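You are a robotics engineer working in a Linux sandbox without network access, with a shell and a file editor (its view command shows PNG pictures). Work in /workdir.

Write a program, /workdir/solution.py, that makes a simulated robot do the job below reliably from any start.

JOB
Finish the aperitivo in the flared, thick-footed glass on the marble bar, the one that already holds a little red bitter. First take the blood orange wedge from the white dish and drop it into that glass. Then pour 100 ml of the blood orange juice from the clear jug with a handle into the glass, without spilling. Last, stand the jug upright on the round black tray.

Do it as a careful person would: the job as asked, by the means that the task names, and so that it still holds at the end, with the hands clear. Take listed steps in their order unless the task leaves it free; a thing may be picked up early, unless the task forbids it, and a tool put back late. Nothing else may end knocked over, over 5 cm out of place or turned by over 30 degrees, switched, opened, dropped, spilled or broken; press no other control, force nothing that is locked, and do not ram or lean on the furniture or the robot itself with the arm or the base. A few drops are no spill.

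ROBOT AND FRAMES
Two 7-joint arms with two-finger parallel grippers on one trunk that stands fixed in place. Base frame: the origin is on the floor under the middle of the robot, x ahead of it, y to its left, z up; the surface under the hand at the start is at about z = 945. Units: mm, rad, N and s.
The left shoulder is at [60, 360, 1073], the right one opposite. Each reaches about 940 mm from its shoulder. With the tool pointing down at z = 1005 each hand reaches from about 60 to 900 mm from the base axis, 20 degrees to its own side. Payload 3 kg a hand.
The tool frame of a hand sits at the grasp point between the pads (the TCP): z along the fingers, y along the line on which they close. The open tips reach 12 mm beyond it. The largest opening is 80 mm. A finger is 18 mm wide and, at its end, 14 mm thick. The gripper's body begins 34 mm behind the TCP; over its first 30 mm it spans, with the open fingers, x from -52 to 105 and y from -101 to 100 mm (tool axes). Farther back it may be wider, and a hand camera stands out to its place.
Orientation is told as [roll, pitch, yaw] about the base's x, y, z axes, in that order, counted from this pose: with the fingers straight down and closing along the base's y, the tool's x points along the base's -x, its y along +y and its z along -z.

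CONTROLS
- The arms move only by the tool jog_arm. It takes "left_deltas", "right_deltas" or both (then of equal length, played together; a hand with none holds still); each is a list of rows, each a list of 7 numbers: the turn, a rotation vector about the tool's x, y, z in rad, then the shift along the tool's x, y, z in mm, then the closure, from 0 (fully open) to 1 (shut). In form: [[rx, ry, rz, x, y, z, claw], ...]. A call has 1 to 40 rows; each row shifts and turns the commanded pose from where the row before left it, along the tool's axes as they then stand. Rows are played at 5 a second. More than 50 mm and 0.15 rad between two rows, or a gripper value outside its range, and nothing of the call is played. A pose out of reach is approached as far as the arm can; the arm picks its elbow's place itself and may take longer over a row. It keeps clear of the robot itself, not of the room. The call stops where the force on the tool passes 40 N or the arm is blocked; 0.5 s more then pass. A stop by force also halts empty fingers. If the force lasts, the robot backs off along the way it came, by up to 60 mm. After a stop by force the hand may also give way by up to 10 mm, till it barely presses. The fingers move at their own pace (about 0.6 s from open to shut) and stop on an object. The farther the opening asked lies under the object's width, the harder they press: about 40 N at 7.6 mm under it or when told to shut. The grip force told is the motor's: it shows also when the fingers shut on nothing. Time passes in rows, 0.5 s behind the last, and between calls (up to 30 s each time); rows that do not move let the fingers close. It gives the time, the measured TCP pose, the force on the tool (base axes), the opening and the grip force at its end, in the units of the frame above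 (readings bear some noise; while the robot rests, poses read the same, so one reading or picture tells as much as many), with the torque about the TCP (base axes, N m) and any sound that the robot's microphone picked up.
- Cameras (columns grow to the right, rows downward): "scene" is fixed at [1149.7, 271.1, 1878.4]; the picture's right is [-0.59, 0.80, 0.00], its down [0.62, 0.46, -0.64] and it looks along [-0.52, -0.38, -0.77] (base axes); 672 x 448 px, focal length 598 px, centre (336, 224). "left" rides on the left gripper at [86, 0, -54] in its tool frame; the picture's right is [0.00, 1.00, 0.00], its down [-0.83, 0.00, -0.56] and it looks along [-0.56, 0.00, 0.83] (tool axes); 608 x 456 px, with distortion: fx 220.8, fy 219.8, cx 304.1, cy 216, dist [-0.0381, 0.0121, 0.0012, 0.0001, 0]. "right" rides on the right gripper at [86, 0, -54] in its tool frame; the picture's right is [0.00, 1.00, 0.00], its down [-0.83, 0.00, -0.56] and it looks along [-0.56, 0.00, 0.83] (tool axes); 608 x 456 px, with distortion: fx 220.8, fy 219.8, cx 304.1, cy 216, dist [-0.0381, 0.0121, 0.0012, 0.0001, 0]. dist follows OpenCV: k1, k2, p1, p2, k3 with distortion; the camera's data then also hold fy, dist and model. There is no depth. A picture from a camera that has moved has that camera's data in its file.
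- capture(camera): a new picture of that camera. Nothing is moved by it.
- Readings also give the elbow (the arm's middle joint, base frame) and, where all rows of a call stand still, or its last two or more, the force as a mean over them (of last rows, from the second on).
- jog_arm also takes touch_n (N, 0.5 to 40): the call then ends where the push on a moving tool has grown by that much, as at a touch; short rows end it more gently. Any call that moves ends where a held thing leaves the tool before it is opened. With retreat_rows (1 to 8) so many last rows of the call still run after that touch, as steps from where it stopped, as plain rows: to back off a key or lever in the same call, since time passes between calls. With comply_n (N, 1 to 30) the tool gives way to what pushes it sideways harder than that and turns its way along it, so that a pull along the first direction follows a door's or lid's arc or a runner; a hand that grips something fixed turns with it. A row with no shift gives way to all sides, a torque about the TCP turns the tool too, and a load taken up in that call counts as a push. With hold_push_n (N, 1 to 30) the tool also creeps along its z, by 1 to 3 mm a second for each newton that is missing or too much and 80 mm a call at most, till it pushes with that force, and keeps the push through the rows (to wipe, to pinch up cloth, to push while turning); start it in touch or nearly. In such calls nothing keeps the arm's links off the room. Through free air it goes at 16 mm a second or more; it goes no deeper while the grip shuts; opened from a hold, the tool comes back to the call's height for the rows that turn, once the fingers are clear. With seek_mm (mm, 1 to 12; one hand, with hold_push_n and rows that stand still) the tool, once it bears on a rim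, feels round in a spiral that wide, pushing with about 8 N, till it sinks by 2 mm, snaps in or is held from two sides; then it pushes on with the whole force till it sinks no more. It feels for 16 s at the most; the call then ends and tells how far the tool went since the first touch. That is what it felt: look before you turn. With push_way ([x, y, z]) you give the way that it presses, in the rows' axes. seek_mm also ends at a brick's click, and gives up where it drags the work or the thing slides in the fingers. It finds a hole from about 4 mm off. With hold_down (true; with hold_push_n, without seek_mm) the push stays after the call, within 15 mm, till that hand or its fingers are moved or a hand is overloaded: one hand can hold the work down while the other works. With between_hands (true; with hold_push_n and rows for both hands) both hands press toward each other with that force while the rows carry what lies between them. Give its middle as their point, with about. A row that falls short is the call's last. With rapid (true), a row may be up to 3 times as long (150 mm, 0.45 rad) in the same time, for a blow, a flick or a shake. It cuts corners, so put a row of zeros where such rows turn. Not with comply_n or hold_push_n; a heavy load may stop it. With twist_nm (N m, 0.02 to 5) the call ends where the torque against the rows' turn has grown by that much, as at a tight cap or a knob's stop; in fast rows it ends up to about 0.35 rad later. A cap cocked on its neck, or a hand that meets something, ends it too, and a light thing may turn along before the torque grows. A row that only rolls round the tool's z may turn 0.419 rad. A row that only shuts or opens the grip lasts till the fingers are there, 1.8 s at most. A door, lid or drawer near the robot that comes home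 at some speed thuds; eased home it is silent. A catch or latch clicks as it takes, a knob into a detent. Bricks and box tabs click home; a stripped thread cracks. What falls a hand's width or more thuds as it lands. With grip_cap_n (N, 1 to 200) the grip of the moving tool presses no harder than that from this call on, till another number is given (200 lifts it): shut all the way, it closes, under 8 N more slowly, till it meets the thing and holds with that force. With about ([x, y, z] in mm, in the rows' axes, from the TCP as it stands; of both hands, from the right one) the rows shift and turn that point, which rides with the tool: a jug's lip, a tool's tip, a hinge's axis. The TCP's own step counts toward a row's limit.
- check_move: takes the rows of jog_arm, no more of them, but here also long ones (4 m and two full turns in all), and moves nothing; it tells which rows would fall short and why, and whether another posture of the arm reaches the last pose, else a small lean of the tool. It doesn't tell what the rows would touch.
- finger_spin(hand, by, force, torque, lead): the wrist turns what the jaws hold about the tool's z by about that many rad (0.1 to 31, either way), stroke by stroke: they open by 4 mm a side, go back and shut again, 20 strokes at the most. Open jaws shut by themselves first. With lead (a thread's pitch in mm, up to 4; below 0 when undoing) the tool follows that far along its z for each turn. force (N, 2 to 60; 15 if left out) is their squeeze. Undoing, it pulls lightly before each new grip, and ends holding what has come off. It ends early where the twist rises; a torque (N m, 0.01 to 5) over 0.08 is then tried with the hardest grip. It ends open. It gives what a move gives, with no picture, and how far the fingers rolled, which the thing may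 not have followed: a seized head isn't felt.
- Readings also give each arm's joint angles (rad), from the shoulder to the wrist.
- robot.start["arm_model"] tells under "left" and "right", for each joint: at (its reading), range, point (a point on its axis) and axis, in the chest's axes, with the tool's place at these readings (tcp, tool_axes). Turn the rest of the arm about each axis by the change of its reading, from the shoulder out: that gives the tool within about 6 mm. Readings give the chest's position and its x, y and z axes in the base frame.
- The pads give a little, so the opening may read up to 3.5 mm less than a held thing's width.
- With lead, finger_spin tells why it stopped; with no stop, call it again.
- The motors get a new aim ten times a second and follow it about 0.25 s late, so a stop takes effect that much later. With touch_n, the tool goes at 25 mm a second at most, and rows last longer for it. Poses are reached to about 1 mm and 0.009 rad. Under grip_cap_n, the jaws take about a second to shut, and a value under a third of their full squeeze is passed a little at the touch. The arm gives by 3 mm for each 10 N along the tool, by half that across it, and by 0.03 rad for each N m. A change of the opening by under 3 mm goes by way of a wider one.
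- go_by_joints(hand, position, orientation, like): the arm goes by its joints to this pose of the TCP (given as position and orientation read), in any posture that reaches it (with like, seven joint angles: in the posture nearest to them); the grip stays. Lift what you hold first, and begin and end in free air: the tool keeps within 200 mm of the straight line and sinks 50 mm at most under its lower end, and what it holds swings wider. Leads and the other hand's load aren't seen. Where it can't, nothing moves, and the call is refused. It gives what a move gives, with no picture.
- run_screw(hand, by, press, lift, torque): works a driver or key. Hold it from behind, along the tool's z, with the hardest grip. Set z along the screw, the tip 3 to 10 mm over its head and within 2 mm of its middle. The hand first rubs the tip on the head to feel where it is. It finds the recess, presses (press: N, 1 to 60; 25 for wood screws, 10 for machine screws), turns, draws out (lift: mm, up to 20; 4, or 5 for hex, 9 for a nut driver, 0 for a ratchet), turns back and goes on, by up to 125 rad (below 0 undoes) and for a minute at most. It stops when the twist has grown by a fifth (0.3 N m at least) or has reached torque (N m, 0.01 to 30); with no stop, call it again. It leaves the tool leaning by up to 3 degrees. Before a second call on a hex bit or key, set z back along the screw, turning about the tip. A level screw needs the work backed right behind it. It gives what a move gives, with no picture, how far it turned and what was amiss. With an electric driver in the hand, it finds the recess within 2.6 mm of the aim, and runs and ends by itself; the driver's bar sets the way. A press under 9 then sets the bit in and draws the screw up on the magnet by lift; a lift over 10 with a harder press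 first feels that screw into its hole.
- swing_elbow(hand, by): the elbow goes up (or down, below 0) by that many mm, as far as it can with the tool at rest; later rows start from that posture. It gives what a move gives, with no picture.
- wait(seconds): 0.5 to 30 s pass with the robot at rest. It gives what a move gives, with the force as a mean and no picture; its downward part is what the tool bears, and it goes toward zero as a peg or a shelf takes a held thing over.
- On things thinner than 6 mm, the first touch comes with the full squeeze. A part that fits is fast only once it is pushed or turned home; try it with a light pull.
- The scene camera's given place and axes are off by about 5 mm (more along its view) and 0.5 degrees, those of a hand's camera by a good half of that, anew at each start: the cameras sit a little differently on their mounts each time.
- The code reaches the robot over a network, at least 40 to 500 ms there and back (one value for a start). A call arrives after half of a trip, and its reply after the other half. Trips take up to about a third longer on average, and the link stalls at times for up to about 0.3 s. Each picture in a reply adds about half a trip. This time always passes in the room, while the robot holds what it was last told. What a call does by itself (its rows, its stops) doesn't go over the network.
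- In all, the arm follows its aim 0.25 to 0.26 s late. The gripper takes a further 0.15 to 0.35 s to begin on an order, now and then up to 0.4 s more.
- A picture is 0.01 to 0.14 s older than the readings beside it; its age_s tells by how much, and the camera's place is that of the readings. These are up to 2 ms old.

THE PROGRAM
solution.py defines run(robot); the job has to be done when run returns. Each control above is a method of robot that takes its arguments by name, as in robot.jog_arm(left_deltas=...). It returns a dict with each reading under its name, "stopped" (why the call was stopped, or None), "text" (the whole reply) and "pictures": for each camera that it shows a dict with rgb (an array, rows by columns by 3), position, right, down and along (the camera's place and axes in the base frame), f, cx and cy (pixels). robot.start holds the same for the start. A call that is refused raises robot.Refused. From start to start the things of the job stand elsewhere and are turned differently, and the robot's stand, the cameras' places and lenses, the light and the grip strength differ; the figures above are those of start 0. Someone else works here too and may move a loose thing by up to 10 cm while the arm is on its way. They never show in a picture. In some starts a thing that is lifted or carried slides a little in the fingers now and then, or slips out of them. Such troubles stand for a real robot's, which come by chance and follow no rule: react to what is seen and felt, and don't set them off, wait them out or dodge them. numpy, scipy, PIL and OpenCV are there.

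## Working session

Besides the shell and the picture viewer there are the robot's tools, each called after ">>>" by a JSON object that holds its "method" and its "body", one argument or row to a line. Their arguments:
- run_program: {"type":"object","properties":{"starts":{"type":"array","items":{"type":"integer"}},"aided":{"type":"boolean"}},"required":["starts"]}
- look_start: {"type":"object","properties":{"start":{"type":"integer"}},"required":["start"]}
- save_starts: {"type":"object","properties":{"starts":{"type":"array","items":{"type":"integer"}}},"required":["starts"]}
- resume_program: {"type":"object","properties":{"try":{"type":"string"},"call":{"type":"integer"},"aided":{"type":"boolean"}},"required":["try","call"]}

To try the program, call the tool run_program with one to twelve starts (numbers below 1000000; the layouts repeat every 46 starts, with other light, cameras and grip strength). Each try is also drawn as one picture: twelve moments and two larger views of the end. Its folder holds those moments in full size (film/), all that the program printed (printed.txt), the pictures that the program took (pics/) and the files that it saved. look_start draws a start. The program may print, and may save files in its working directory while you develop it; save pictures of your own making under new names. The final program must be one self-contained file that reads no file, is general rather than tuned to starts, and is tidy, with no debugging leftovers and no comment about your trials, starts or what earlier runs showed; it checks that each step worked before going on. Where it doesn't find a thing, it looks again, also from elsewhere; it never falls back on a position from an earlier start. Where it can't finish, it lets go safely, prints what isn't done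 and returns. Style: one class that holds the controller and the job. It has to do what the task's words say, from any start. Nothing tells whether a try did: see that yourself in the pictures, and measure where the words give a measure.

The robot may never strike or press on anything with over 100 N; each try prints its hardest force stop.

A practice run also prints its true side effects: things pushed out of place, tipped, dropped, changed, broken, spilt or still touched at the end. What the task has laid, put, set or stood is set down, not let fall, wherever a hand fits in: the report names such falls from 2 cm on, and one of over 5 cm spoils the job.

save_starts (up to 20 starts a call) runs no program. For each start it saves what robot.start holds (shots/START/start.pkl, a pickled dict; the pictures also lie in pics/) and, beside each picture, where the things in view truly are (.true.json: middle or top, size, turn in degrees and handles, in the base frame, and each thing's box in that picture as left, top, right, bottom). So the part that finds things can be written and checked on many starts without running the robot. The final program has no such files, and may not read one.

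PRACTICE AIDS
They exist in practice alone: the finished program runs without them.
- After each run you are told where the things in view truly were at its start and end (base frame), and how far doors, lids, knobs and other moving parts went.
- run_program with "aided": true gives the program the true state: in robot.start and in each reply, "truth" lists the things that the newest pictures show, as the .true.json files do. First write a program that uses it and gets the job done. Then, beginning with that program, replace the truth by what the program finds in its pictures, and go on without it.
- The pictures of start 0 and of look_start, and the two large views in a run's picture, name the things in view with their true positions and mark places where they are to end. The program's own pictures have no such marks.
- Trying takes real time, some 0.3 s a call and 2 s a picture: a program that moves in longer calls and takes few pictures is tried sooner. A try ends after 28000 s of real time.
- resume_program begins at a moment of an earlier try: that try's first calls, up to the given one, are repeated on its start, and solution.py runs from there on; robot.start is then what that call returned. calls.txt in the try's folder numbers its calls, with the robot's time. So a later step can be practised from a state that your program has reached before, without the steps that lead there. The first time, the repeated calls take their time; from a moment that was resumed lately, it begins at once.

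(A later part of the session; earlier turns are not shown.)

```bash
cd /workdir; cat src/p1_arm.py src/p2_plan.py
```

```text
    # ------------------------------------------------------------------ the arm's geometry

    @staticmethod
    def mirror(hand):
        return np.array([1, 1, 1, 1, 1, 1, 1] if hand == "right" else [-1, 1, -1, 1, -1, 1, -1])

    def links(self, hand, joints):
        """The frames of the seven joints and of the tool, for an array of postures."""
        joints = joints * self.mirror(hand)
        offsets = [self.shoulder[hand], (0, 0, 0), (0, 0, 0), (82.5, 0, 316), (-82.5, 0, 384), (0, 0, 0), (-88, 0, 207)]
        frames, frame = [], np.eye(4)
        for k, offset in enumerate(offsets):
            frame = frame @ shift(*offset) @ turn(1 if k % 2 else 2, joints[:, k])
            frames.append(frame)
        return np.stack(frames, 1)

    def postures(self, hand, pose, count=90):
        """Postures that reach a pose, solved in closed form for a sweep of the last joint."""
        low, high = self.limits
        q7 = np.linspace(low[6], high[6], count) * self.mirror(hand)[6]
        wrist = (pose @ turn(2, -q7))[:, :3, :3]
        reach = pose[:3, 3] - self.shoulder[hand] - wrist @ [-88, 0, 207]
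        upper, fore = np.hypot(82.5, 316), np.hypot(82.5, 384)
        found = []
        with np.errstate(invalid="ignore"):
            q4 = np.arccos(((reach ** 2).sum(1) - upper ** 2 - fore ** 2) / (2 * upper * fore))
            q4 += np.arctan2(82.5, 316) + np.arctan2(82.5, 384)
            w = turn(1, -q4)[:, :3, :3] @ [82.5, 0, 316] + [-82.5, 0, 384]
            u = np.einsum("nji,nj->ni", wrist, reach)
            roll = np.arcsin(-u[:, 1] / w[:, 0])
            for q5 in (roll, wrapped(np.pi - roll)):
                q6 = wrapped(np.arctan2(w[:, 0] * np.cos(q5), w[:, 2]) - np.arctan2(u[:, 0], u[:, 2]) - 1.3) + 1.3
                arm = wrist @ (turn(1, -q6) @ turn(2, -q5) @ turn(1, -q4))[:, :3, :3]
                for way in (1, -1):
                    q1 = np.arctan2(way * arm[:, 1, 2], way * arm[:, 0, 2])
                    q3 = np.arctan2(way * arm[:, 2, 1], -way * arm[:, 2, 0])
                    found.append(np.c_[q1, way * np.arccos(arm[:, 2, 2]), q3, q4, q5, q6, q7] * self.mirror(hand))
            found = np.vstack(found)
            return found[((found > low) & (found < high)).all(1) & (np.abs(found[:, 0]) < 1.7)]

    def obstacles(self, *leave_out):
        """What stands on the bar, as upright rings (x, y, inner radius, outer radius, top)."""
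        rings = {}
        if self.jug is not None:
            rings["jug"] = (*self.jug[:2, 3], 0, JUG_RADIUS + 5, BAR + JUG_HEIGHT)
        if self.glass is not None:
            rings["glass"] = (*self.glass[:2], 0, GLASS_RADIUS, GLASS_RIM)
        if self.tray is not None:
            rings["tray"] = (*self.tray[:2], TRAY_RADIUS - 12, TRAY_RADIUS, TRAY_RIM)
        if self.dish is not None:
            rings["dish"] = (*self.dish[:2], 0, DISH_RADIUS + 10, DISH_RIM)
            rings["bar tools"] = (self.dish[0], self.dish[1] + 450, 0, 300, BAR + 110)
            rings["bottles"] = (self.dish[0] + 100, self.dish[1] + 700, 0, 350, BAR + 350)
        return np.array([ring for name, ring in rings.items() if name not in leave_out]).reshape(-1, 5)

    def bulk(self, hand, joints, load=None):
        """Centres and radii of balls round the hand, what it holds, the forearm and, last, the elbow."""
        frames = self.links(hand, joints)
        balls = TOOL_BALLS if load is None else np.vstack([TOOL_BALLS, load])
        forearm = carry(frames[:, 4], ARM_BALLS[:, :3] * self.mirror(hand)[1:4])
        centres = np.concatenate([carry(frames[:, 6], balls[:, :3]), forearm, frames[:, 3:4, :3, 3]], 1)
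        return centres, np.r_[balls[:, 3], ARM_BALLS[:, 3], 100]

    def ease(self, hand, joints, rings, load=None):
        """Rates postures by the room left to joint limits, the bar, the trunk and the things; above 0 is possible."""
        centres, radii = self.bulk(hand, joints, load)
        elbow = centres[:, -1]
        room = centres[..., 2] - BAR - radii
        room[:, 0] = np.inf
        for x, y, inner, outer, top in rings:
            out = np.hypot(centres[..., 0] - x, centres[..., 1] - y)
            beside = np.maximum(np.maximum(out - outer, inner - out), 0)
            room = np.minimum(room, np.hypot(beside, np.maximum(centres[..., 2] - top, 0)) - radii)
        inward = (elbow[:, 1] - self.shoulder[hand][1]) * -np.sign(self.shoulder[hand][1])
        trunk = (centres[..., 0] - radii)[:, :-6].min(1) - 130
        low, high = self.limits
        # Turned far inward, the first link bulges toward the bar's edge.
        column = 2 * (1.3 - joints[:, 0])
        return np.minimum.reduce([(joints - low).min(1), (high - joints).min(1), joints[:, 3] - 0.5, room.min(1) / 25,
                                  column, trunk / 100, (300 - inward) / 150, (elbow[:, 2] - 1080) / 150])

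    def rehearse(self, hand, joints, poses, rings, load=None):
        """Follows poses from each posture with the least joint motion, as the arm does.

        Returns the postures at the end and the worst rating on the way."""
        joints = np.array(joints, float).reshape(-1, 7)
        rating = np.ones(len(joints))
        for pose in in_steps(poses, 30, 0.1):
            alive = rating > 0
            if not alive.any():
                break
            now = joints[alive]
            for _ in range(2):
                frames = self.links(hand, now)
                axes = np.stack([frames[:, k, :3, 1 if k % 2 else 2] for k in range(7)], 1) * self.mirror(hand)[:, None]
                jacobian = np.concatenate([np.cross(axes, frames[:, 6:, :3, 3] - frames[:, :, :3, 3]) / 300, axes], 2)
                way, spin = gap(frames[:, 6], pose)
                miss = np.c_[way / 300, spin]
                square = jacobian.swapaxes(1, 2) @ jacobian + 1e-4 * np.eye(6)
                now = now + (jacobian @ np.linalg.solve(square, miss[..., None]))[..., 0]
            smooth = (0.4 - np.abs(now - joints[alive]).max(1)) * 3
            rating[alive] = np.minimum.reduce([rating[alive], smooth, self.ease(hand, now, rings, load),
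                                               1 - np.abs(miss).max(1) / 0.03])
            joints[alive] = now
        return joints, rating

    # ------------------------------------------------------------------ motion

    def measured(self, hand):
        pose = shift(*self.state[hand + "_position"])
        pose[:3, :3] = Rotation.from_euler("xyz", self.state[hand + "_orientation"]).as_matrix() @ TOOL_DOWN
        return pose

    def joints(self, hand):
        return np.array(self.state[hand + "_joint angles"], float)

    def opening(self, hand):
        return self.state[hand + "_opening"]

    def jog(self, hand, poses, mm=40.0, rad=0.12, **options):
        """Moves through the poses; returns why the arm stopped early, or None."""
        steps = [self.aim[hand]] + in_steps([self.aim[hand], *poses], mm, rad)
        rows = []
        for a, b in zip(steps, steps[1:]):
            way, spin = gap(a, b)
            rows.append([*(spin @ a[:3, :3]).tolist(), *(way @ a[:3, :3]).tolist(), self.claw[hand]])
        for first in range(0, len(rows), 40):
            self.state = self.robot.jog_arm(**{hand + "_deltas": rows[first:first + 40]}, **options)
            self.aim[hand] = steps[min(first + 40, len(rows))]
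            way, spin = gap(self.aim[hand], self.measured(hand))
            if self.state["stopped"] or np.linalg.norm(way) > 10 or np.linalg.norm(spin) > 0.06:
                self.aim[hand] = self.measured(hand)
                return self.state["stopped"] or "the arm fell short"
        return None

    def move(self, hand, poses, mm=40.0, rad=0.12, **options):
        stop = self.jog(hand, poses, mm, rad, **options)
        if stop:
            raise RuntimeError(stop)

    def settle(self, hand):
        """Takes out what the free tool is off its aim."""
        goal, self.aim[hand] = self.aim[hand], self.measured(hand)
        self.move(hand, [goal])

    def grip(self, hand, opening, force=200):
        self.claw[hand] = 1 - opening / 80
        return self.jog(hand, [self.aim[hand]] * 3, grip_cap_n=force)

    def travel(self, hand, pose, posture):
        """Goes through free air to a pose, in the posture given."""
        with warnings.catch_warnings():
            warnings.simplefilter("ignore")
            angles = Rotation.from_matrix(pose[:3, :3] @ TOOL_DOWN).as_euler("xyz")
        self.state = self.robot.go_by_joints(hand=hand, position=pose[:3, 3].tolist(), orientation=angles.tolist(),
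                                             like=posture.tolist())
        self.aim[hand] = self.measured(hand)
        if self.state["stopped"]:
            raise RuntimeError(self.state["stopped"])

    def weigh(self, hand, seconds):
        """The weight that the hand bears."""
        self.state = self.robot.wait(seconds=seconds)
        return -self.state[hand + "_mean force"][2]

    # ------------------------------------------------------------------ planning

    def entries(self, hand, pose, rings, most=16):
        """A spread of roomy postures for a pose that the arm can swing into, with their ratings."""
        joints = self.postures(hand, pose)
        if not len(joints):
            return joints, np.zeros(0)
        rating = self.ease(hand, joints, rings)
        order = [k for k in np.argsort(-rating) if rating[k] > 0.1]
        chosen = []
        for k in order:
            if len(chosen) < most and all(np.abs(joints[k] - joints[j]).max() > 0.15 for j in chosen):
                chosen.append(k)
        joints, rating = joints[chosen], rating[chosen]
        for part in np.linspace(0.15, 0.9, 6):
            midway = self.joints(hand) * (1 - part) + joints * part
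            rating = np.minimum(rating, self.ease(hand, midway, rings) + 0.2)
        return joints, rating - 0.01 * np.abs(joints - self.joints(hand)).max(1, initial=0)

    @staticmethod
    def hook(side):
        """The tool's pose in the jug's frame: level, from one side, with the jaws above and below the top bar."""
        level = pointing((-HOOK_OUT, 0, TOP_BAR), -side * (np.pi / 2 - HOOK_SKEW), 0)
        return level @ turn(2, side * np.pi / 2)

    @staticmethod
    def way_in(held):
        """From high above to the hold on the handle; the finger goes through the middle of the loop."""
        before = held @ shift(6, 0, -55)
        return [shift(z=150) @ before, before, held @ shift(6), held]

    @staticmethod
    def way_up(jug):
        """Jug poses from standing to carried. It is carried tipped a little, which eases the grip."""
        pivot = shift(-HOOK_OUT, 0, TOP_BAR)
        return [jug, shift(z=45) @ jug, shift(z=90) @ jug @ pivot @ turn(1, 25 * DEG) @ np.linalg.inv(pivot)]

    def tipped(self, heading, tilt):
        """The jug's pose at a tilt, with the lip opposite the handle drawing in over the glass."""
        knots = np.array([25, 45, 55, 75]) * DEG
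        back, up = np.interp(tilt, knots, [75, 5, -8, -4]), np.interp(tilt, knots, [60, 58, 48, 30])
        return (shift(*self.glass[:2], GLASS_RIM + up) @ turn(2, heading) @ shift(-back) @ turn(1, tilt)
                @ shift(-JUG_RADIUS, 0, -JUG_HEIGHT))

    @staticmethod
    def jug_load(grip):
        return np.c_[carry(np.linalg.inv(grip), JUG_BALLS[:, :3]), JUG_BALLS[:, 3] - 10]

    @staticmethod
    def way_across(start, goal):
        """Tool poses that carry the jug to its place beside the glass, high enough to pass over the glass."""
        high = shift(z=85) @ goal
        return [start, shift(z=high[2, 3] - start[2, 3]) @ start, high, goal]

    def plan_pour(self, hand, joints, start, grip):
        """For each heading of the pour: (heading, postures beside the glass, ratings)."""
        rings, load = self.obstacles("jug"), self.jug_load(grip)
        side = -np.sign(grip[1, 2])
        plans = []
        for swing in (45, 60, 30, 75):
            heading = bearing(self.glass[:2] - self.shoulder[hand][:2]) + side * swing * DEG
            tilts = [self.tipped(heading, tilt * DEG) @ grip for tilt in (25, 45, 55, 72)]
            ready, rating = self.rehearse(hand, joints, self.way_across(start, tilts[0]), rings, load)
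            if rating.max() > 0:
                plans.append((heading, ready, np.minimum(rating, self.rehearse(hand, ready, tilts, rings, load)[1])))
        return plans

    def plan_landing(self, hand, joints, start, grip, places):
        """The best (rating, jug pose) for standing the jug at one of the places, and each posture's best rating."""
        rings, load = self.obstacles("jug"), self.jug_load(grip)
        side = -np.sign(grip[1, 2])
        best, ratings = (0, None), np.zeros(len(joints))
        for place, handicap in places:
            for swing in (30, 0, 60, -30, 120, 150):
                jug = shift(*place) @ turn(2, bearing(place - self.shoulder[hand]) + side * swing * DEG)
                down = [pose @ grip for pose in self.way_up(jug)[::-1]]
                there, rating = self.rehearse(hand, joints, [start, *down[:2]], rings, load)
                if rating.max() > handicap:
                    out = self.rehearse(hand, there, [down[1], *self.way_in(down[2])[::-1]], rings)[1]
                    rating = np.minimum(rating, out) - handicap
                    ratings = np.maximum(ratings, rating)
                    if rating.max() > best[0]:
                        best = rating.max(), jug
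                if ratings.min() > 0.45 or best[0] > 0.6:
                    return best, ratings
            if best[0] > 0.35:
                break
        return best, ratings

    def tray_places(self, hand):
        inward = self.shoulder[hand][:2] - self.tray[:2]
        inward /= np.linalg.norm(inward)
        return [(np.r_[self.tray[:2] + inward * off, TRAY_FLOOR], abs(off) / 1000) for off in (0, 35, -35, 70)]

    def plan_hook(self, hand, side, jug, pour):
        """Rates taking the jug with this hand from this side for what is left to do: (rating, posture)."""
        grip = self.hook(side)
        way = self.way_in(jug @ grip)
        rings = self.obstacles("jug")
        entries, rating = self.entries(hand, way[0], self.obstacles())
        if not len(entries):
            return 0, None
        joints, reached = self.rehearse(hand, entries, way, rings)
        up = [pose @ grip for pose in self.way_up(jug)]
        joints, lifted = self.rehearse(hand, joints, up[:2], rings)
        joints, raised = self.rehearse(hand, joints, up[1:], rings, self.jug_load(grip))
        rating = np.minimum.reduce([rating, reached, lifted, raised])
        keep = rating > 0.1
        if not keep.any():
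            return 0, None
        entries, joints, rating, start = entries[keep], joints[keep], rating[keep], up[-1]
        if pour:
            plans = self.plan_pour(hand, joints, start, grip)
            if not plans:
                return 0, None
            heading, joints, poured = max(plans, key=lambda plan: np.minimum(plan[2], rating).max())
            rating, start = np.minimum(rating, poured), self.tipped(heading, 25 * DEG) @ grip
            if rating.max() <= 0:
                return 0, None
        landed = self.plan_landing(hand, joints, start, grip, self.tray_places(hand))[1]
        rating = np.minimum(rating, np.where(landed > 0.12, landed + 0.2, 0.12 if pour else 0))
        return rating.max(), entries[rating.argmax()]

    def way_round(self, hand, goal, azimuth, flip):
        """Tool poses that pinch the jug's rim from above and carry the jug, just clear of the bar, to a goal pose."""
        pinch = turn(2, azimuth) @ shift(JUG_RADIUS - 2, 0, JUG_HEIGHT - 11) @ turn(2, flip * np.pi / 2) @ turn(1, np.pi)
        raised = shift(z=12) @ self.jug
        jugs = [self.jug, raised, *in_steps([raised, shift(z=12) @ goal], 20, 0.2), goal]
        tools = [jug @ pinch for jug in jugs]
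        return [self.aloft(hand, tools[0]), shift(z=45) @ tools[0], *tools,
                shift(z=45) @ tools[-1], self.aloft(hand, tools[-1])]

    def aloft(self, hand, pose, height=140):
        """A pose well above the one given, drawn in toward the shoulder where the reach is short."""
        inward = self.shoulder[hand][:2] - pose[:2, 3]
        far = np.linalg.norm(inward)
        return shift(*inward * max(0, far - 620) / far, height) @ pose

    def way_is_free(self, goal):
        """Whether the jug and its handle pass the other things on the way to a goal pose."""
        jugs = np.array([self.jug, *in_steps([self.jug, goal], 20, 0.2)])
        spots = carry(jugs, [[0, 0, 0], [-HANDLE_OUT, 0, 0]])
        for x, y, _, outer, top in self.obstacles("jug"):
            room = np.hypot(spots[..., 0] - x, spots[..., 1] - y) - outer - [JUG_RADIUS, 6]
            room = room.min(1) if top > DISH_RIM else room[:, 0]
            if room.min() < min(15, room[0] - 1):
                return False
        return True

    def plan_shift(self, goal):
        """The best (rating, hand, posture, tool poses) for taking the jug to a goal pose by its rim."""
        best = (0, None, None, None)
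        rings = self.obstacles("jug")
        for hand in HANDS:
            for azimuth in np.array([20, 80, -40, 140, -140]) * DEG:
                for flip in (1, -1):
                    way = self.way_round(hand, goal, azimuth, flip)
                    entries, rating = self.entries(hand, way[0], self.obstacles(), most=4)
                    if len(entries):
                        rating = np.minimum(rating, self.rehearse(hand, entries, way, rings)[1])
                        if rating.max() > best[0]:
                            best = rating.max(), hand, entries[rating.argmax()], way
                    if best[0] > 0.5:
                        return best
        return best

    def plan_jug(self, pour, enough):
        """Chooses how to take the jug, shifted first unless the rating is enough as it stands.

        Returns (hand, side, posture, plan of the shift or None)."""
        best = (0, None)
        for hand in HANDS:
            for side in (1, -1):
                rating, posture = self.plan_hook(hand, side, self.jug, pour)
                if rating > best[0]:
                    best = rating, (hand, side, posture, None)
        here = self.jug[:2, 3]
        places = [here + (x, y) for x in (0, -70, 70, -140, 140) for y in (0, -60, 60, -120, 120)]
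        places = sorted((p for p in places if 470 < p[0] < 720), key=lambda p: np.linalg.norm(p - here))
        for tried, place in enumerate(places):
            for hand, side, swing in itertools.product(HANDS, (1, -1), (10 * DEG, -20 * DEG, 35 * DEG)):
                if best[0] > min(enough, 0.35 - 0.02 * tried):
                    break
                goal = shift(*place, BAR) @ turn(2, bearing(place - self.shoulder[hand][:2]) + side * swing)
                if self.way_is_free(goal):
                    rating, posture = self.plan_hook(hand, side, goal, pour)
                    if 0.9 * rating > best[0] + 0.03:
                        shifting = self.plan_shift(goal)
                        if min(0.9 * rating, shifting[0]) > best[0]:
                            best = min(0.9 * rating, shifting[0]), (hand, side, posture, shifting)
        if best[1] is None:
            raise RuntimeError("no arm can take the jug where it stands")
        self.dbg = best[0]
        return best[1]

    def way_over_glass(self, hand, pitch, swing):
        """Tool poses that bring the wedge, end on, just over the glass; from the first the camera sees past it."""
        heading = bearing(self.glass[:2] - self.shoulder[hand][:2]) + swing
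        ahead = np.array([np.cos(heading), np.sin(heading)])
        over = pointing((*self.glass[:2] - 2 * ahead, GLASS_RIM + 22), heading, pitch)
        return [shift(*-125 * ahead, 60) @ over, shift(z=30) @ over, over]

    def plan_drop(self, hand, joints, start):
        """The best (ratings of the postures, tool poses) for carrying the wedge over the glass."""
        best = np.zeros(len(joints)), None
        for pitch, swing in itertools.product((35, 45, 25), (0, 15, -15, 30, -30, 45, -45)):
            way = self.way_over_glass(hand, pitch * DEG, swing * DEG)
            over, rating = self.rehearse(hand, joints, [start, *way[:2]], self.obstacles(), WEDGE_BALLS)
            rating = np.minimum(rating, self.rehearse(hand, over, way[1:], self.obstacles())[1])
            # A wedge that fell into the jug could not be had back.
            path = np.array(in_steps([start, *way], 15, np.pi))[:, :2, 3]
            rating *= np.interp(np.linalg.norm(path - self.jug[:2, 3], axis=1).min(), (40, 85), (0.4, 1))
            if rating.max() > best[0].max():
                best = rating, way
            if rating.max() > 0.4:
                break
        return best

    def plan_wedge(self):
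        """Chooses (hand, posture, tool pose in the wedge's frame) for taking the wedge across its width."""
        best = (0, None)
        for hand, flip in itertools.product(HANDS[::-1], (0, np.pi)):
            grip = turn(2, flip) @ turn(1, np.pi)
            above = shift(z=100) @ self.wedge @ grip
            way = [self.aloft(hand, above, 100), above, self.wedge @ grip]
            entries, rating = self.entries(hand, way[0], self.obstacles(), most=8)
            if len(entries):
                joints, reached = self.rehearse(hand, entries, way + way[1::-1], self.obstacles("dish"))
                rating = np.minimum.reduce([rating, reached, self.plan_drop(hand, joints, way[0])[0]])
                if rating.max() > best[0]:
                    best = rating.max(), (hand, entries[rating.argmax()], grip)
            if best[0] > 0.35:
                break
        if best[1] is None:
            raise RuntimeError("no arm can bring the wedge to the glass")
        self.dbg = best[0]
        return best[1]

    def plan_views(self, hands, target, views, rings, screens):
        """Ways (hand, posture, tool pose) to aim a camera at a target past points that would hide it, the best first.

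        A view is (swing, elevation, distance), the swing counted from the line to the shoulder; early ones are preferred."""
        plans = []
        for rank, ((swing, elevation, distance), hand) in enumerate(itertools.product(views, hands)):
            heading = bearing(target[:2] - self.shoulder[hand][:2]) + swing * DEG
            camera = pointing(target, heading, elevation * DEG) @ shift(z=-distance)
            pose = camera @ turn(1, CAMERA_LEAN) @ shift(*-CAMERA)
            entries, rating = self.entries(hand, pose, rings, most=4)
            if len(entries) and rating.max() > 0:
                aside = np.linalg.norm(np.cross(np.reshape(screens, (-1, 3)) - target, camera[:3, 2]), axis=1)
                worth = min(rating.max(), 0.5) * 0.98 ** rank * np.interp(aside.min(initial=99), (30, 90), (0.3, 1))
                plans.append((worth, hand, entries[rating.argmax()], pose))
        return [plan[1:] for plan in sorted(plans, key=lambda plan: -plan[0])]
```

```bash
cd /workdir; cat src/p3_see.py
```

```text
    # ------------------------------------------------------------------ seeing

    def capture(self, camera):
        if self.holder:
            self.jug = self.measured(self.holder) @ np.linalg.inv(self.hold)
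        return develop(self.robot.capture(camera=camera)["pictures"][camera])

    def without(self, picture, layer, thing):
        """A layer with the jug or the glass blanked out."""
        if getattr(self, thing) is None:
            return layer
        if thing == "jug":
            hull = carry(self.jug, np.vstack([circle((0, 0, z), JUG_RADIUS + 8) for z in (-5, JUG_HEIGHT)]))
        else:
            hull = np.vstack([circle((*self.glass[:2], z), GLASS_RADIUS) for z in (BAR + 15, GLASS_RIM)])
        if ((hull - picture["position"]) @ picture["along"]).min() < 10:
            return layer
        return cv2.fillConvexPoly(layer.copy(), cv2.convexHull(project(picture, hull).astype(np.int32)), 0)

    @staticmethod
    def scan(pictures, layers, height, *rings):
        """For each place of the bar, the mean of the pictures' layers over level rings (inner, outer radius) round it."""
        grid = level_grid((*BAR_MIDDLE, height), BAR_REACH, 4)
        seen = [sample(picture, picture["seen"], grid) for picture in pictures]
        total = sum(sample(picture, layer, grid) * part for picture, layer, part in zip(pictures, layers, seen))
        return [ring_mean(total, *ring, 4) / np.maximum(ring_mean(sum(seen), *ring, 4), 1.5) for ring in rings]

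    @staticmethod
    def best_place(score, least, aside=np.inf):
        """The place of the bar with the best score, no farther aside than given, or None."""
        grid = level_grid((*BAR_MIDDLE, BAR), BAR_REACH, 4)
        score, place = peak(score * (np.abs(grid[..., 1]) < aside), grid)
        Aperitivo.dbg = score
        return place if score > least else None

    def juice_depth(self):
        return JUICE_DEPTH - JUICE_FALL * self.poured / DOSE

    def find_tray(self, pictures):
        layers = [picture["dark"] for picture in pictures]
        disc, around = self.scan(pictures, layers, TRAY_RIM - 5, (0, TRAY_RADIUS - 5), (TRAY_RADIUS + 5, TRAY_RADIUS + 35))
        return self.best_place(disc - around, 0.45)

    def find_jug(self, pictures):
        """The juice's surface is a red disc; unlike in a bottle, nothing red stands above it."""
        layers = [picture["red"] for picture in pictures]
        disc, around = self.scan(pictures, layers, BAR + self.juice_depth(), (0, 40), (50, 70))
        above, = self.scan(pictures, layers, BAR + JUG_HEIGHT, (0, 25))
        return self.best_place(disc - around - 0.5 * above, 0.3)

    def find_wedge(self, pictures):
        layers = [self.without(p, np.maximum(p["orange"], self.without(p, 0.5 * p["red"], "jug")), "glass") for p in pictures]
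        disc, around = self.scan(pictures, layers, BAR + 22, (0, 22), (44, 60))
        above, = self.scan(pictures, layers, BAR + 120, (0, 22))
        return self.best_place(disc - 2 * around - 0.5 * above, 0.1)

    def find_glass(self, pictures):
        """The bitter is a small red spot with nothing red above it, and the last two pictures show a rim round it."""
        layers = [self.without(picture, picture["red"], "jug") for picture in pictures]
        disc, around = self.scan(pictures, layers, BITTER, (0, 24), (40, 60))
        above, = self.scan(pictures, layers, GLASS_RIM + 10, (0, 24))
        spots, grid = disc - 2 * around - above, level_grid((*BAR_MIDDLE, BAR), BAR_REACH, 4)
        place = self.glass
        for _ in range(6):
            if place is not None:
                glass = self.locate_glass(pictures[-2:], place, 120 if place is self.glass else 50)
                if glass is not None:
                    return glass
                spots[np.linalg.norm(grid[..., :2] - place[:2], axis=2) < 50] = 0
            place = self.best_place(spots, 0.02, SHARED_REACH)
        return None

    @staticmethod
    def rim_score(picture, middle, radius, reach):
        """Round a middle: how well edges run along a level circle about each place, and the grid."""
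        grid = level_grid(middle, reach + radius + 4, 1)
        light = cv2.GaussianBlur(sample(picture, picture["light"], grid), (0, 0), 0.8)
        dy, dx = np.gradient(light)
        xx, yy, xy = (cv2.GaussianBlur(part, (0, 0), 1.2) for part in (dx * dx, dy * dy, dx * dy))
        weight = sample(picture, picture["seen"], grid) / (xx + yy + 0.02 ** 2)
        score = (ring_mean((xx - yy) * weight, radius - 1.5, radius + 1.5, 1, lambda angle: np.cos(2 * angle))
                 + ring_mean(2 * xy * weight, radius - 1.5, radius + 1.5, 1, lambda angle: np.sin(2 * angle)))
        inner = (slice(int(radius) + 4, -int(radius) - 4),) * 2
        return score[inner], grid[inner]

    def glass_score(self, picture, near, reach):
        """Round a place: how well the picture shows the glass's rim, a circle above a red disc, and the grid."""
        picture = dict(picture, seen=self.without(picture, picture["seen"], "jug"))
        score, grid = self.rim_score(picture, (*near[:2], GLASS_RIM), GLASS_RADIUS - 1, reach)
        drink = np.maximum(picture["red"], picture["orange"]) * picture["seen"]
        below = sample(picture, drink, level_grid((*near[:2], DRINK + DRINK_RISE * self.poured / DOSE), reach + 50, 1))
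        return score + 0.5 * (ring_mean(below, 0, 26, 1) - ring_mean(below, 38, 50, 1))[50:-50, 50:-50], grid

    def locate_glass(self, pictures, near, reach):
        """The middle of the glass's rim, or None. Less is asked of a picture that shows it where it was."""
        scores, grids = zip(*(self.glass_score(picture, near, reach) for picture in pictures))
        if self.glass is not None:
            scores = scores + 0.12 * np.exp(-((grids[0] - self.glass) ** 2).sum(2) / 15 ** 2)
        scores = np.array([0.9 * ndimage.maximum_filter(score, 9) + 0.1 * score for score in scores])
        score, middle = peak(scores.max(0) + 0.3 * (scores.sum(0) - scores.max(0)), grids[0])
        self.dbg = score, middle
        return middle if score > 0.5 else None

    def locate_jug(self, picture, near, reach):
        """The jug's pose from above, or None.

        The rim is a dark line, and the spout a dark patch a quarter turn from the faint handle."""
        score, grid = self.rim_score(picture, (*near[:2], near[2] + JUG_HEIGHT - 1), JUG_RADIUS, reach)
        juice = sample(picture, picture["red"], level_grid((*near[:2], near[2] + self.juice_depth()), reach + 40, 1))
        score, middle = peak(score + 0.3 * ring_mean(juice, 0, 40, 1)[40:-40, 40:-40], grid)
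        if score < 0.6:
            return None

        def light(poses, points):
            return sample(picture, picture["light"], carry(poses, points))

        nudges = itertools.product(np.arange(-3, 3.1, 0.5), np.arange(-3, 3.1, 0.5), np.arange(-9, 9.1, 1.5))
        poses = np.array([shift(*middle + nudge) for nudge in nudges])
        inner, line, outer = (light(poses, circle(0, JUG_RADIUS + off, 72)) for off in (-3, 0, 3))
        rim = poses[np.clip(np.minimum(inner, outer) - line, -0.1, 1).mean(1).argmax()]
        poses = rim @ turn(2, np.arange(0, 360, 0.5) * DEG)
        patch = [(x, abs(x) * 0.6 - y, 0) for x in range(-15, 16, 3) for y in (46, 49, 52)]
        beside = [(side * x, x * 0.5 - y, 0) for side in (1, -1) for x in (23, 26, 29) for y in (42, 45)]
        spout = np.clip(light(poses, beside).mean(1)[:, None] - light(poses, patch), -0.3, 0.8).mean(1)
        bar = [light(poses, [(-x, y, TOP_BAR - JUG_HEIGHT) for x in range(58, 84, 2)]) for y in (-9, -5, 5, 9)]
        handle = np.clip(np.minimum(bar[0] - bar[1], bar[3] - bar[2]), -0.15, 0.15).mean(1)
        fit = ndimage.gaussian_filter1d(spout + 4 * handle, 3, mode="wrap")
        self.dbg = score, fit.max()
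        jug = poses[fit.argmax()]
        jug[2, 3] = near[2]
        return jug

    def floor_at(self, place):
        """The height of what a thing at this place stands on."""
        for middle, radius, floor in ((self.dish, DISH_RADIUS - 15, DISH_FLOOR), (self.tray, TRAY_RADIUS - 15, TRAY_FLOOR)):
            if middle is not None and np.linalg.norm(middle[:2] - place[:2]) < radius:
                return floor
        return BAR

    def peel_in_glass(self, picture):
        grid = level_grid((*self.glass[:2], BITTER + 35), GLASS_RADIUS, 1)
        inside = np.linalg.norm(grid[..., :2] - self.glass[:2], axis=2) < GLASS_RADIUS - 2
        self.dbg = sample(picture, picture["orange"], grid)[inside].sum()
        return sample(picture, picture["orange"], grid)[inside].sum() > 40

    def locate_wedge(self, picture, near):
        """The wedge's pose from above, with x along its length, or None."""
        grid = level_grid((*near[:2], BAR + 22), 150, 1)
        colour = self.without(picture, np.maximum(picture["orange"], self.without(picture, picture["red"], "jug")), "glass")
        blobs, count = ndimage.label(ndimage.binary_closing(sample(picture, colour * picture["seen"], grid) > 0.4, iterations=3))
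        peel = sample(picture, picture["orange"], grid)
        best = 0, None
        for blob in (blobs == k + 1 for k in range(count)):
            middle, sides, angle = cv2.minAreaRect(grid[blob][:, :2].astype(np.float32))
            score = (blob.sum() + 3 * peel[blob].sum()) * (50 < max(sides) < 110 and 15 < min(sides) < 65)
            if score > best[0]:
                spread = np.linalg.eigh(np.cov(grid[blob][:, :2].T))[1]
                self.dbg = sides, angle, blob.sum()
                best = score, shift(*middle, self.floor_at(middle) + 13.5) @ turn(2, bearing(spread[:, 1]))
        return best[1]

    @staticmethod
    def juice_fit(picture, jugs):
        """For each of some nearby jug poses: the contrast along the juice's sides and bottom edge, seen from aside."""
        eye = carry(np.linalg.inv(jugs[len(jugs) // 2]), [picture["position"]])[0]
        half = np.arccos(JUICE_RADIUS / np.hypot(*eye[:2]))
        sides = np.linspace(JUICE_FLOOR + 3, 52, 24)
        angles = bearing(eye) + half * np.r_[np.linspace(-1, 1, 60), np.repeat([-1, 1], len(sides))]
        heights = np.r_[np.full(60, JUICE_FLOOR), sides, sides]
        inside, outside = (sample(picture, picture["tint"], carry(jugs, np.c_[
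            (JUICE_RADIUS + off) * np.cos(angles), (JUICE_RADIUS + off) * np.sin(angles),
            heights - off * (heights == JUICE_FLOOR)])) for off in (-1.2, 1.2))
        return np.clip(inside - outside, -0.1, 0.25).mean(1)

    def fit_jug(self, picture, jug, spreads, rounds=4):
        """(contrast, pose) that best fits the juice's outline, near a pose of the jug.

        The spreads tell how far it may have shifted along its x, y, z and turned about those axes at the hook."""
        spreads, best = np.array(spreads, float), np.zeros(6)
        pivot = shift(-HOOK_OUT, 0, TOP_BAR)
        for scale in 0.4 ** np.arange(rounds):
            steps = [np.linspace(-2.5, 2.5, 15) * spread * scale if spread else [0] for spread in spreads]
            tries = best + np.array(list(itertools.product(*steps)))
            moves = np.tile(np.eye(4), (len(tries), 1, 1))
            moves[:, :3, :3], moves[:, :3, 3] = Rotation.from_rotvec(tries[:, 3:]).as_matrix(), tries[:, :3]
            jugs = jug @ pivot @ moves @ np.linalg.inv(pivot)
            contrast = self.juice_fit(picture, jugs)
            k = (contrast * (1 - 0.02 * ((tries / np.maximum(spreads, 1e-9)) ** 2).sum(1))).argmax()
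            best = tries[k]
        self.dbg = best
        return contrast[k], jugs[k]
```

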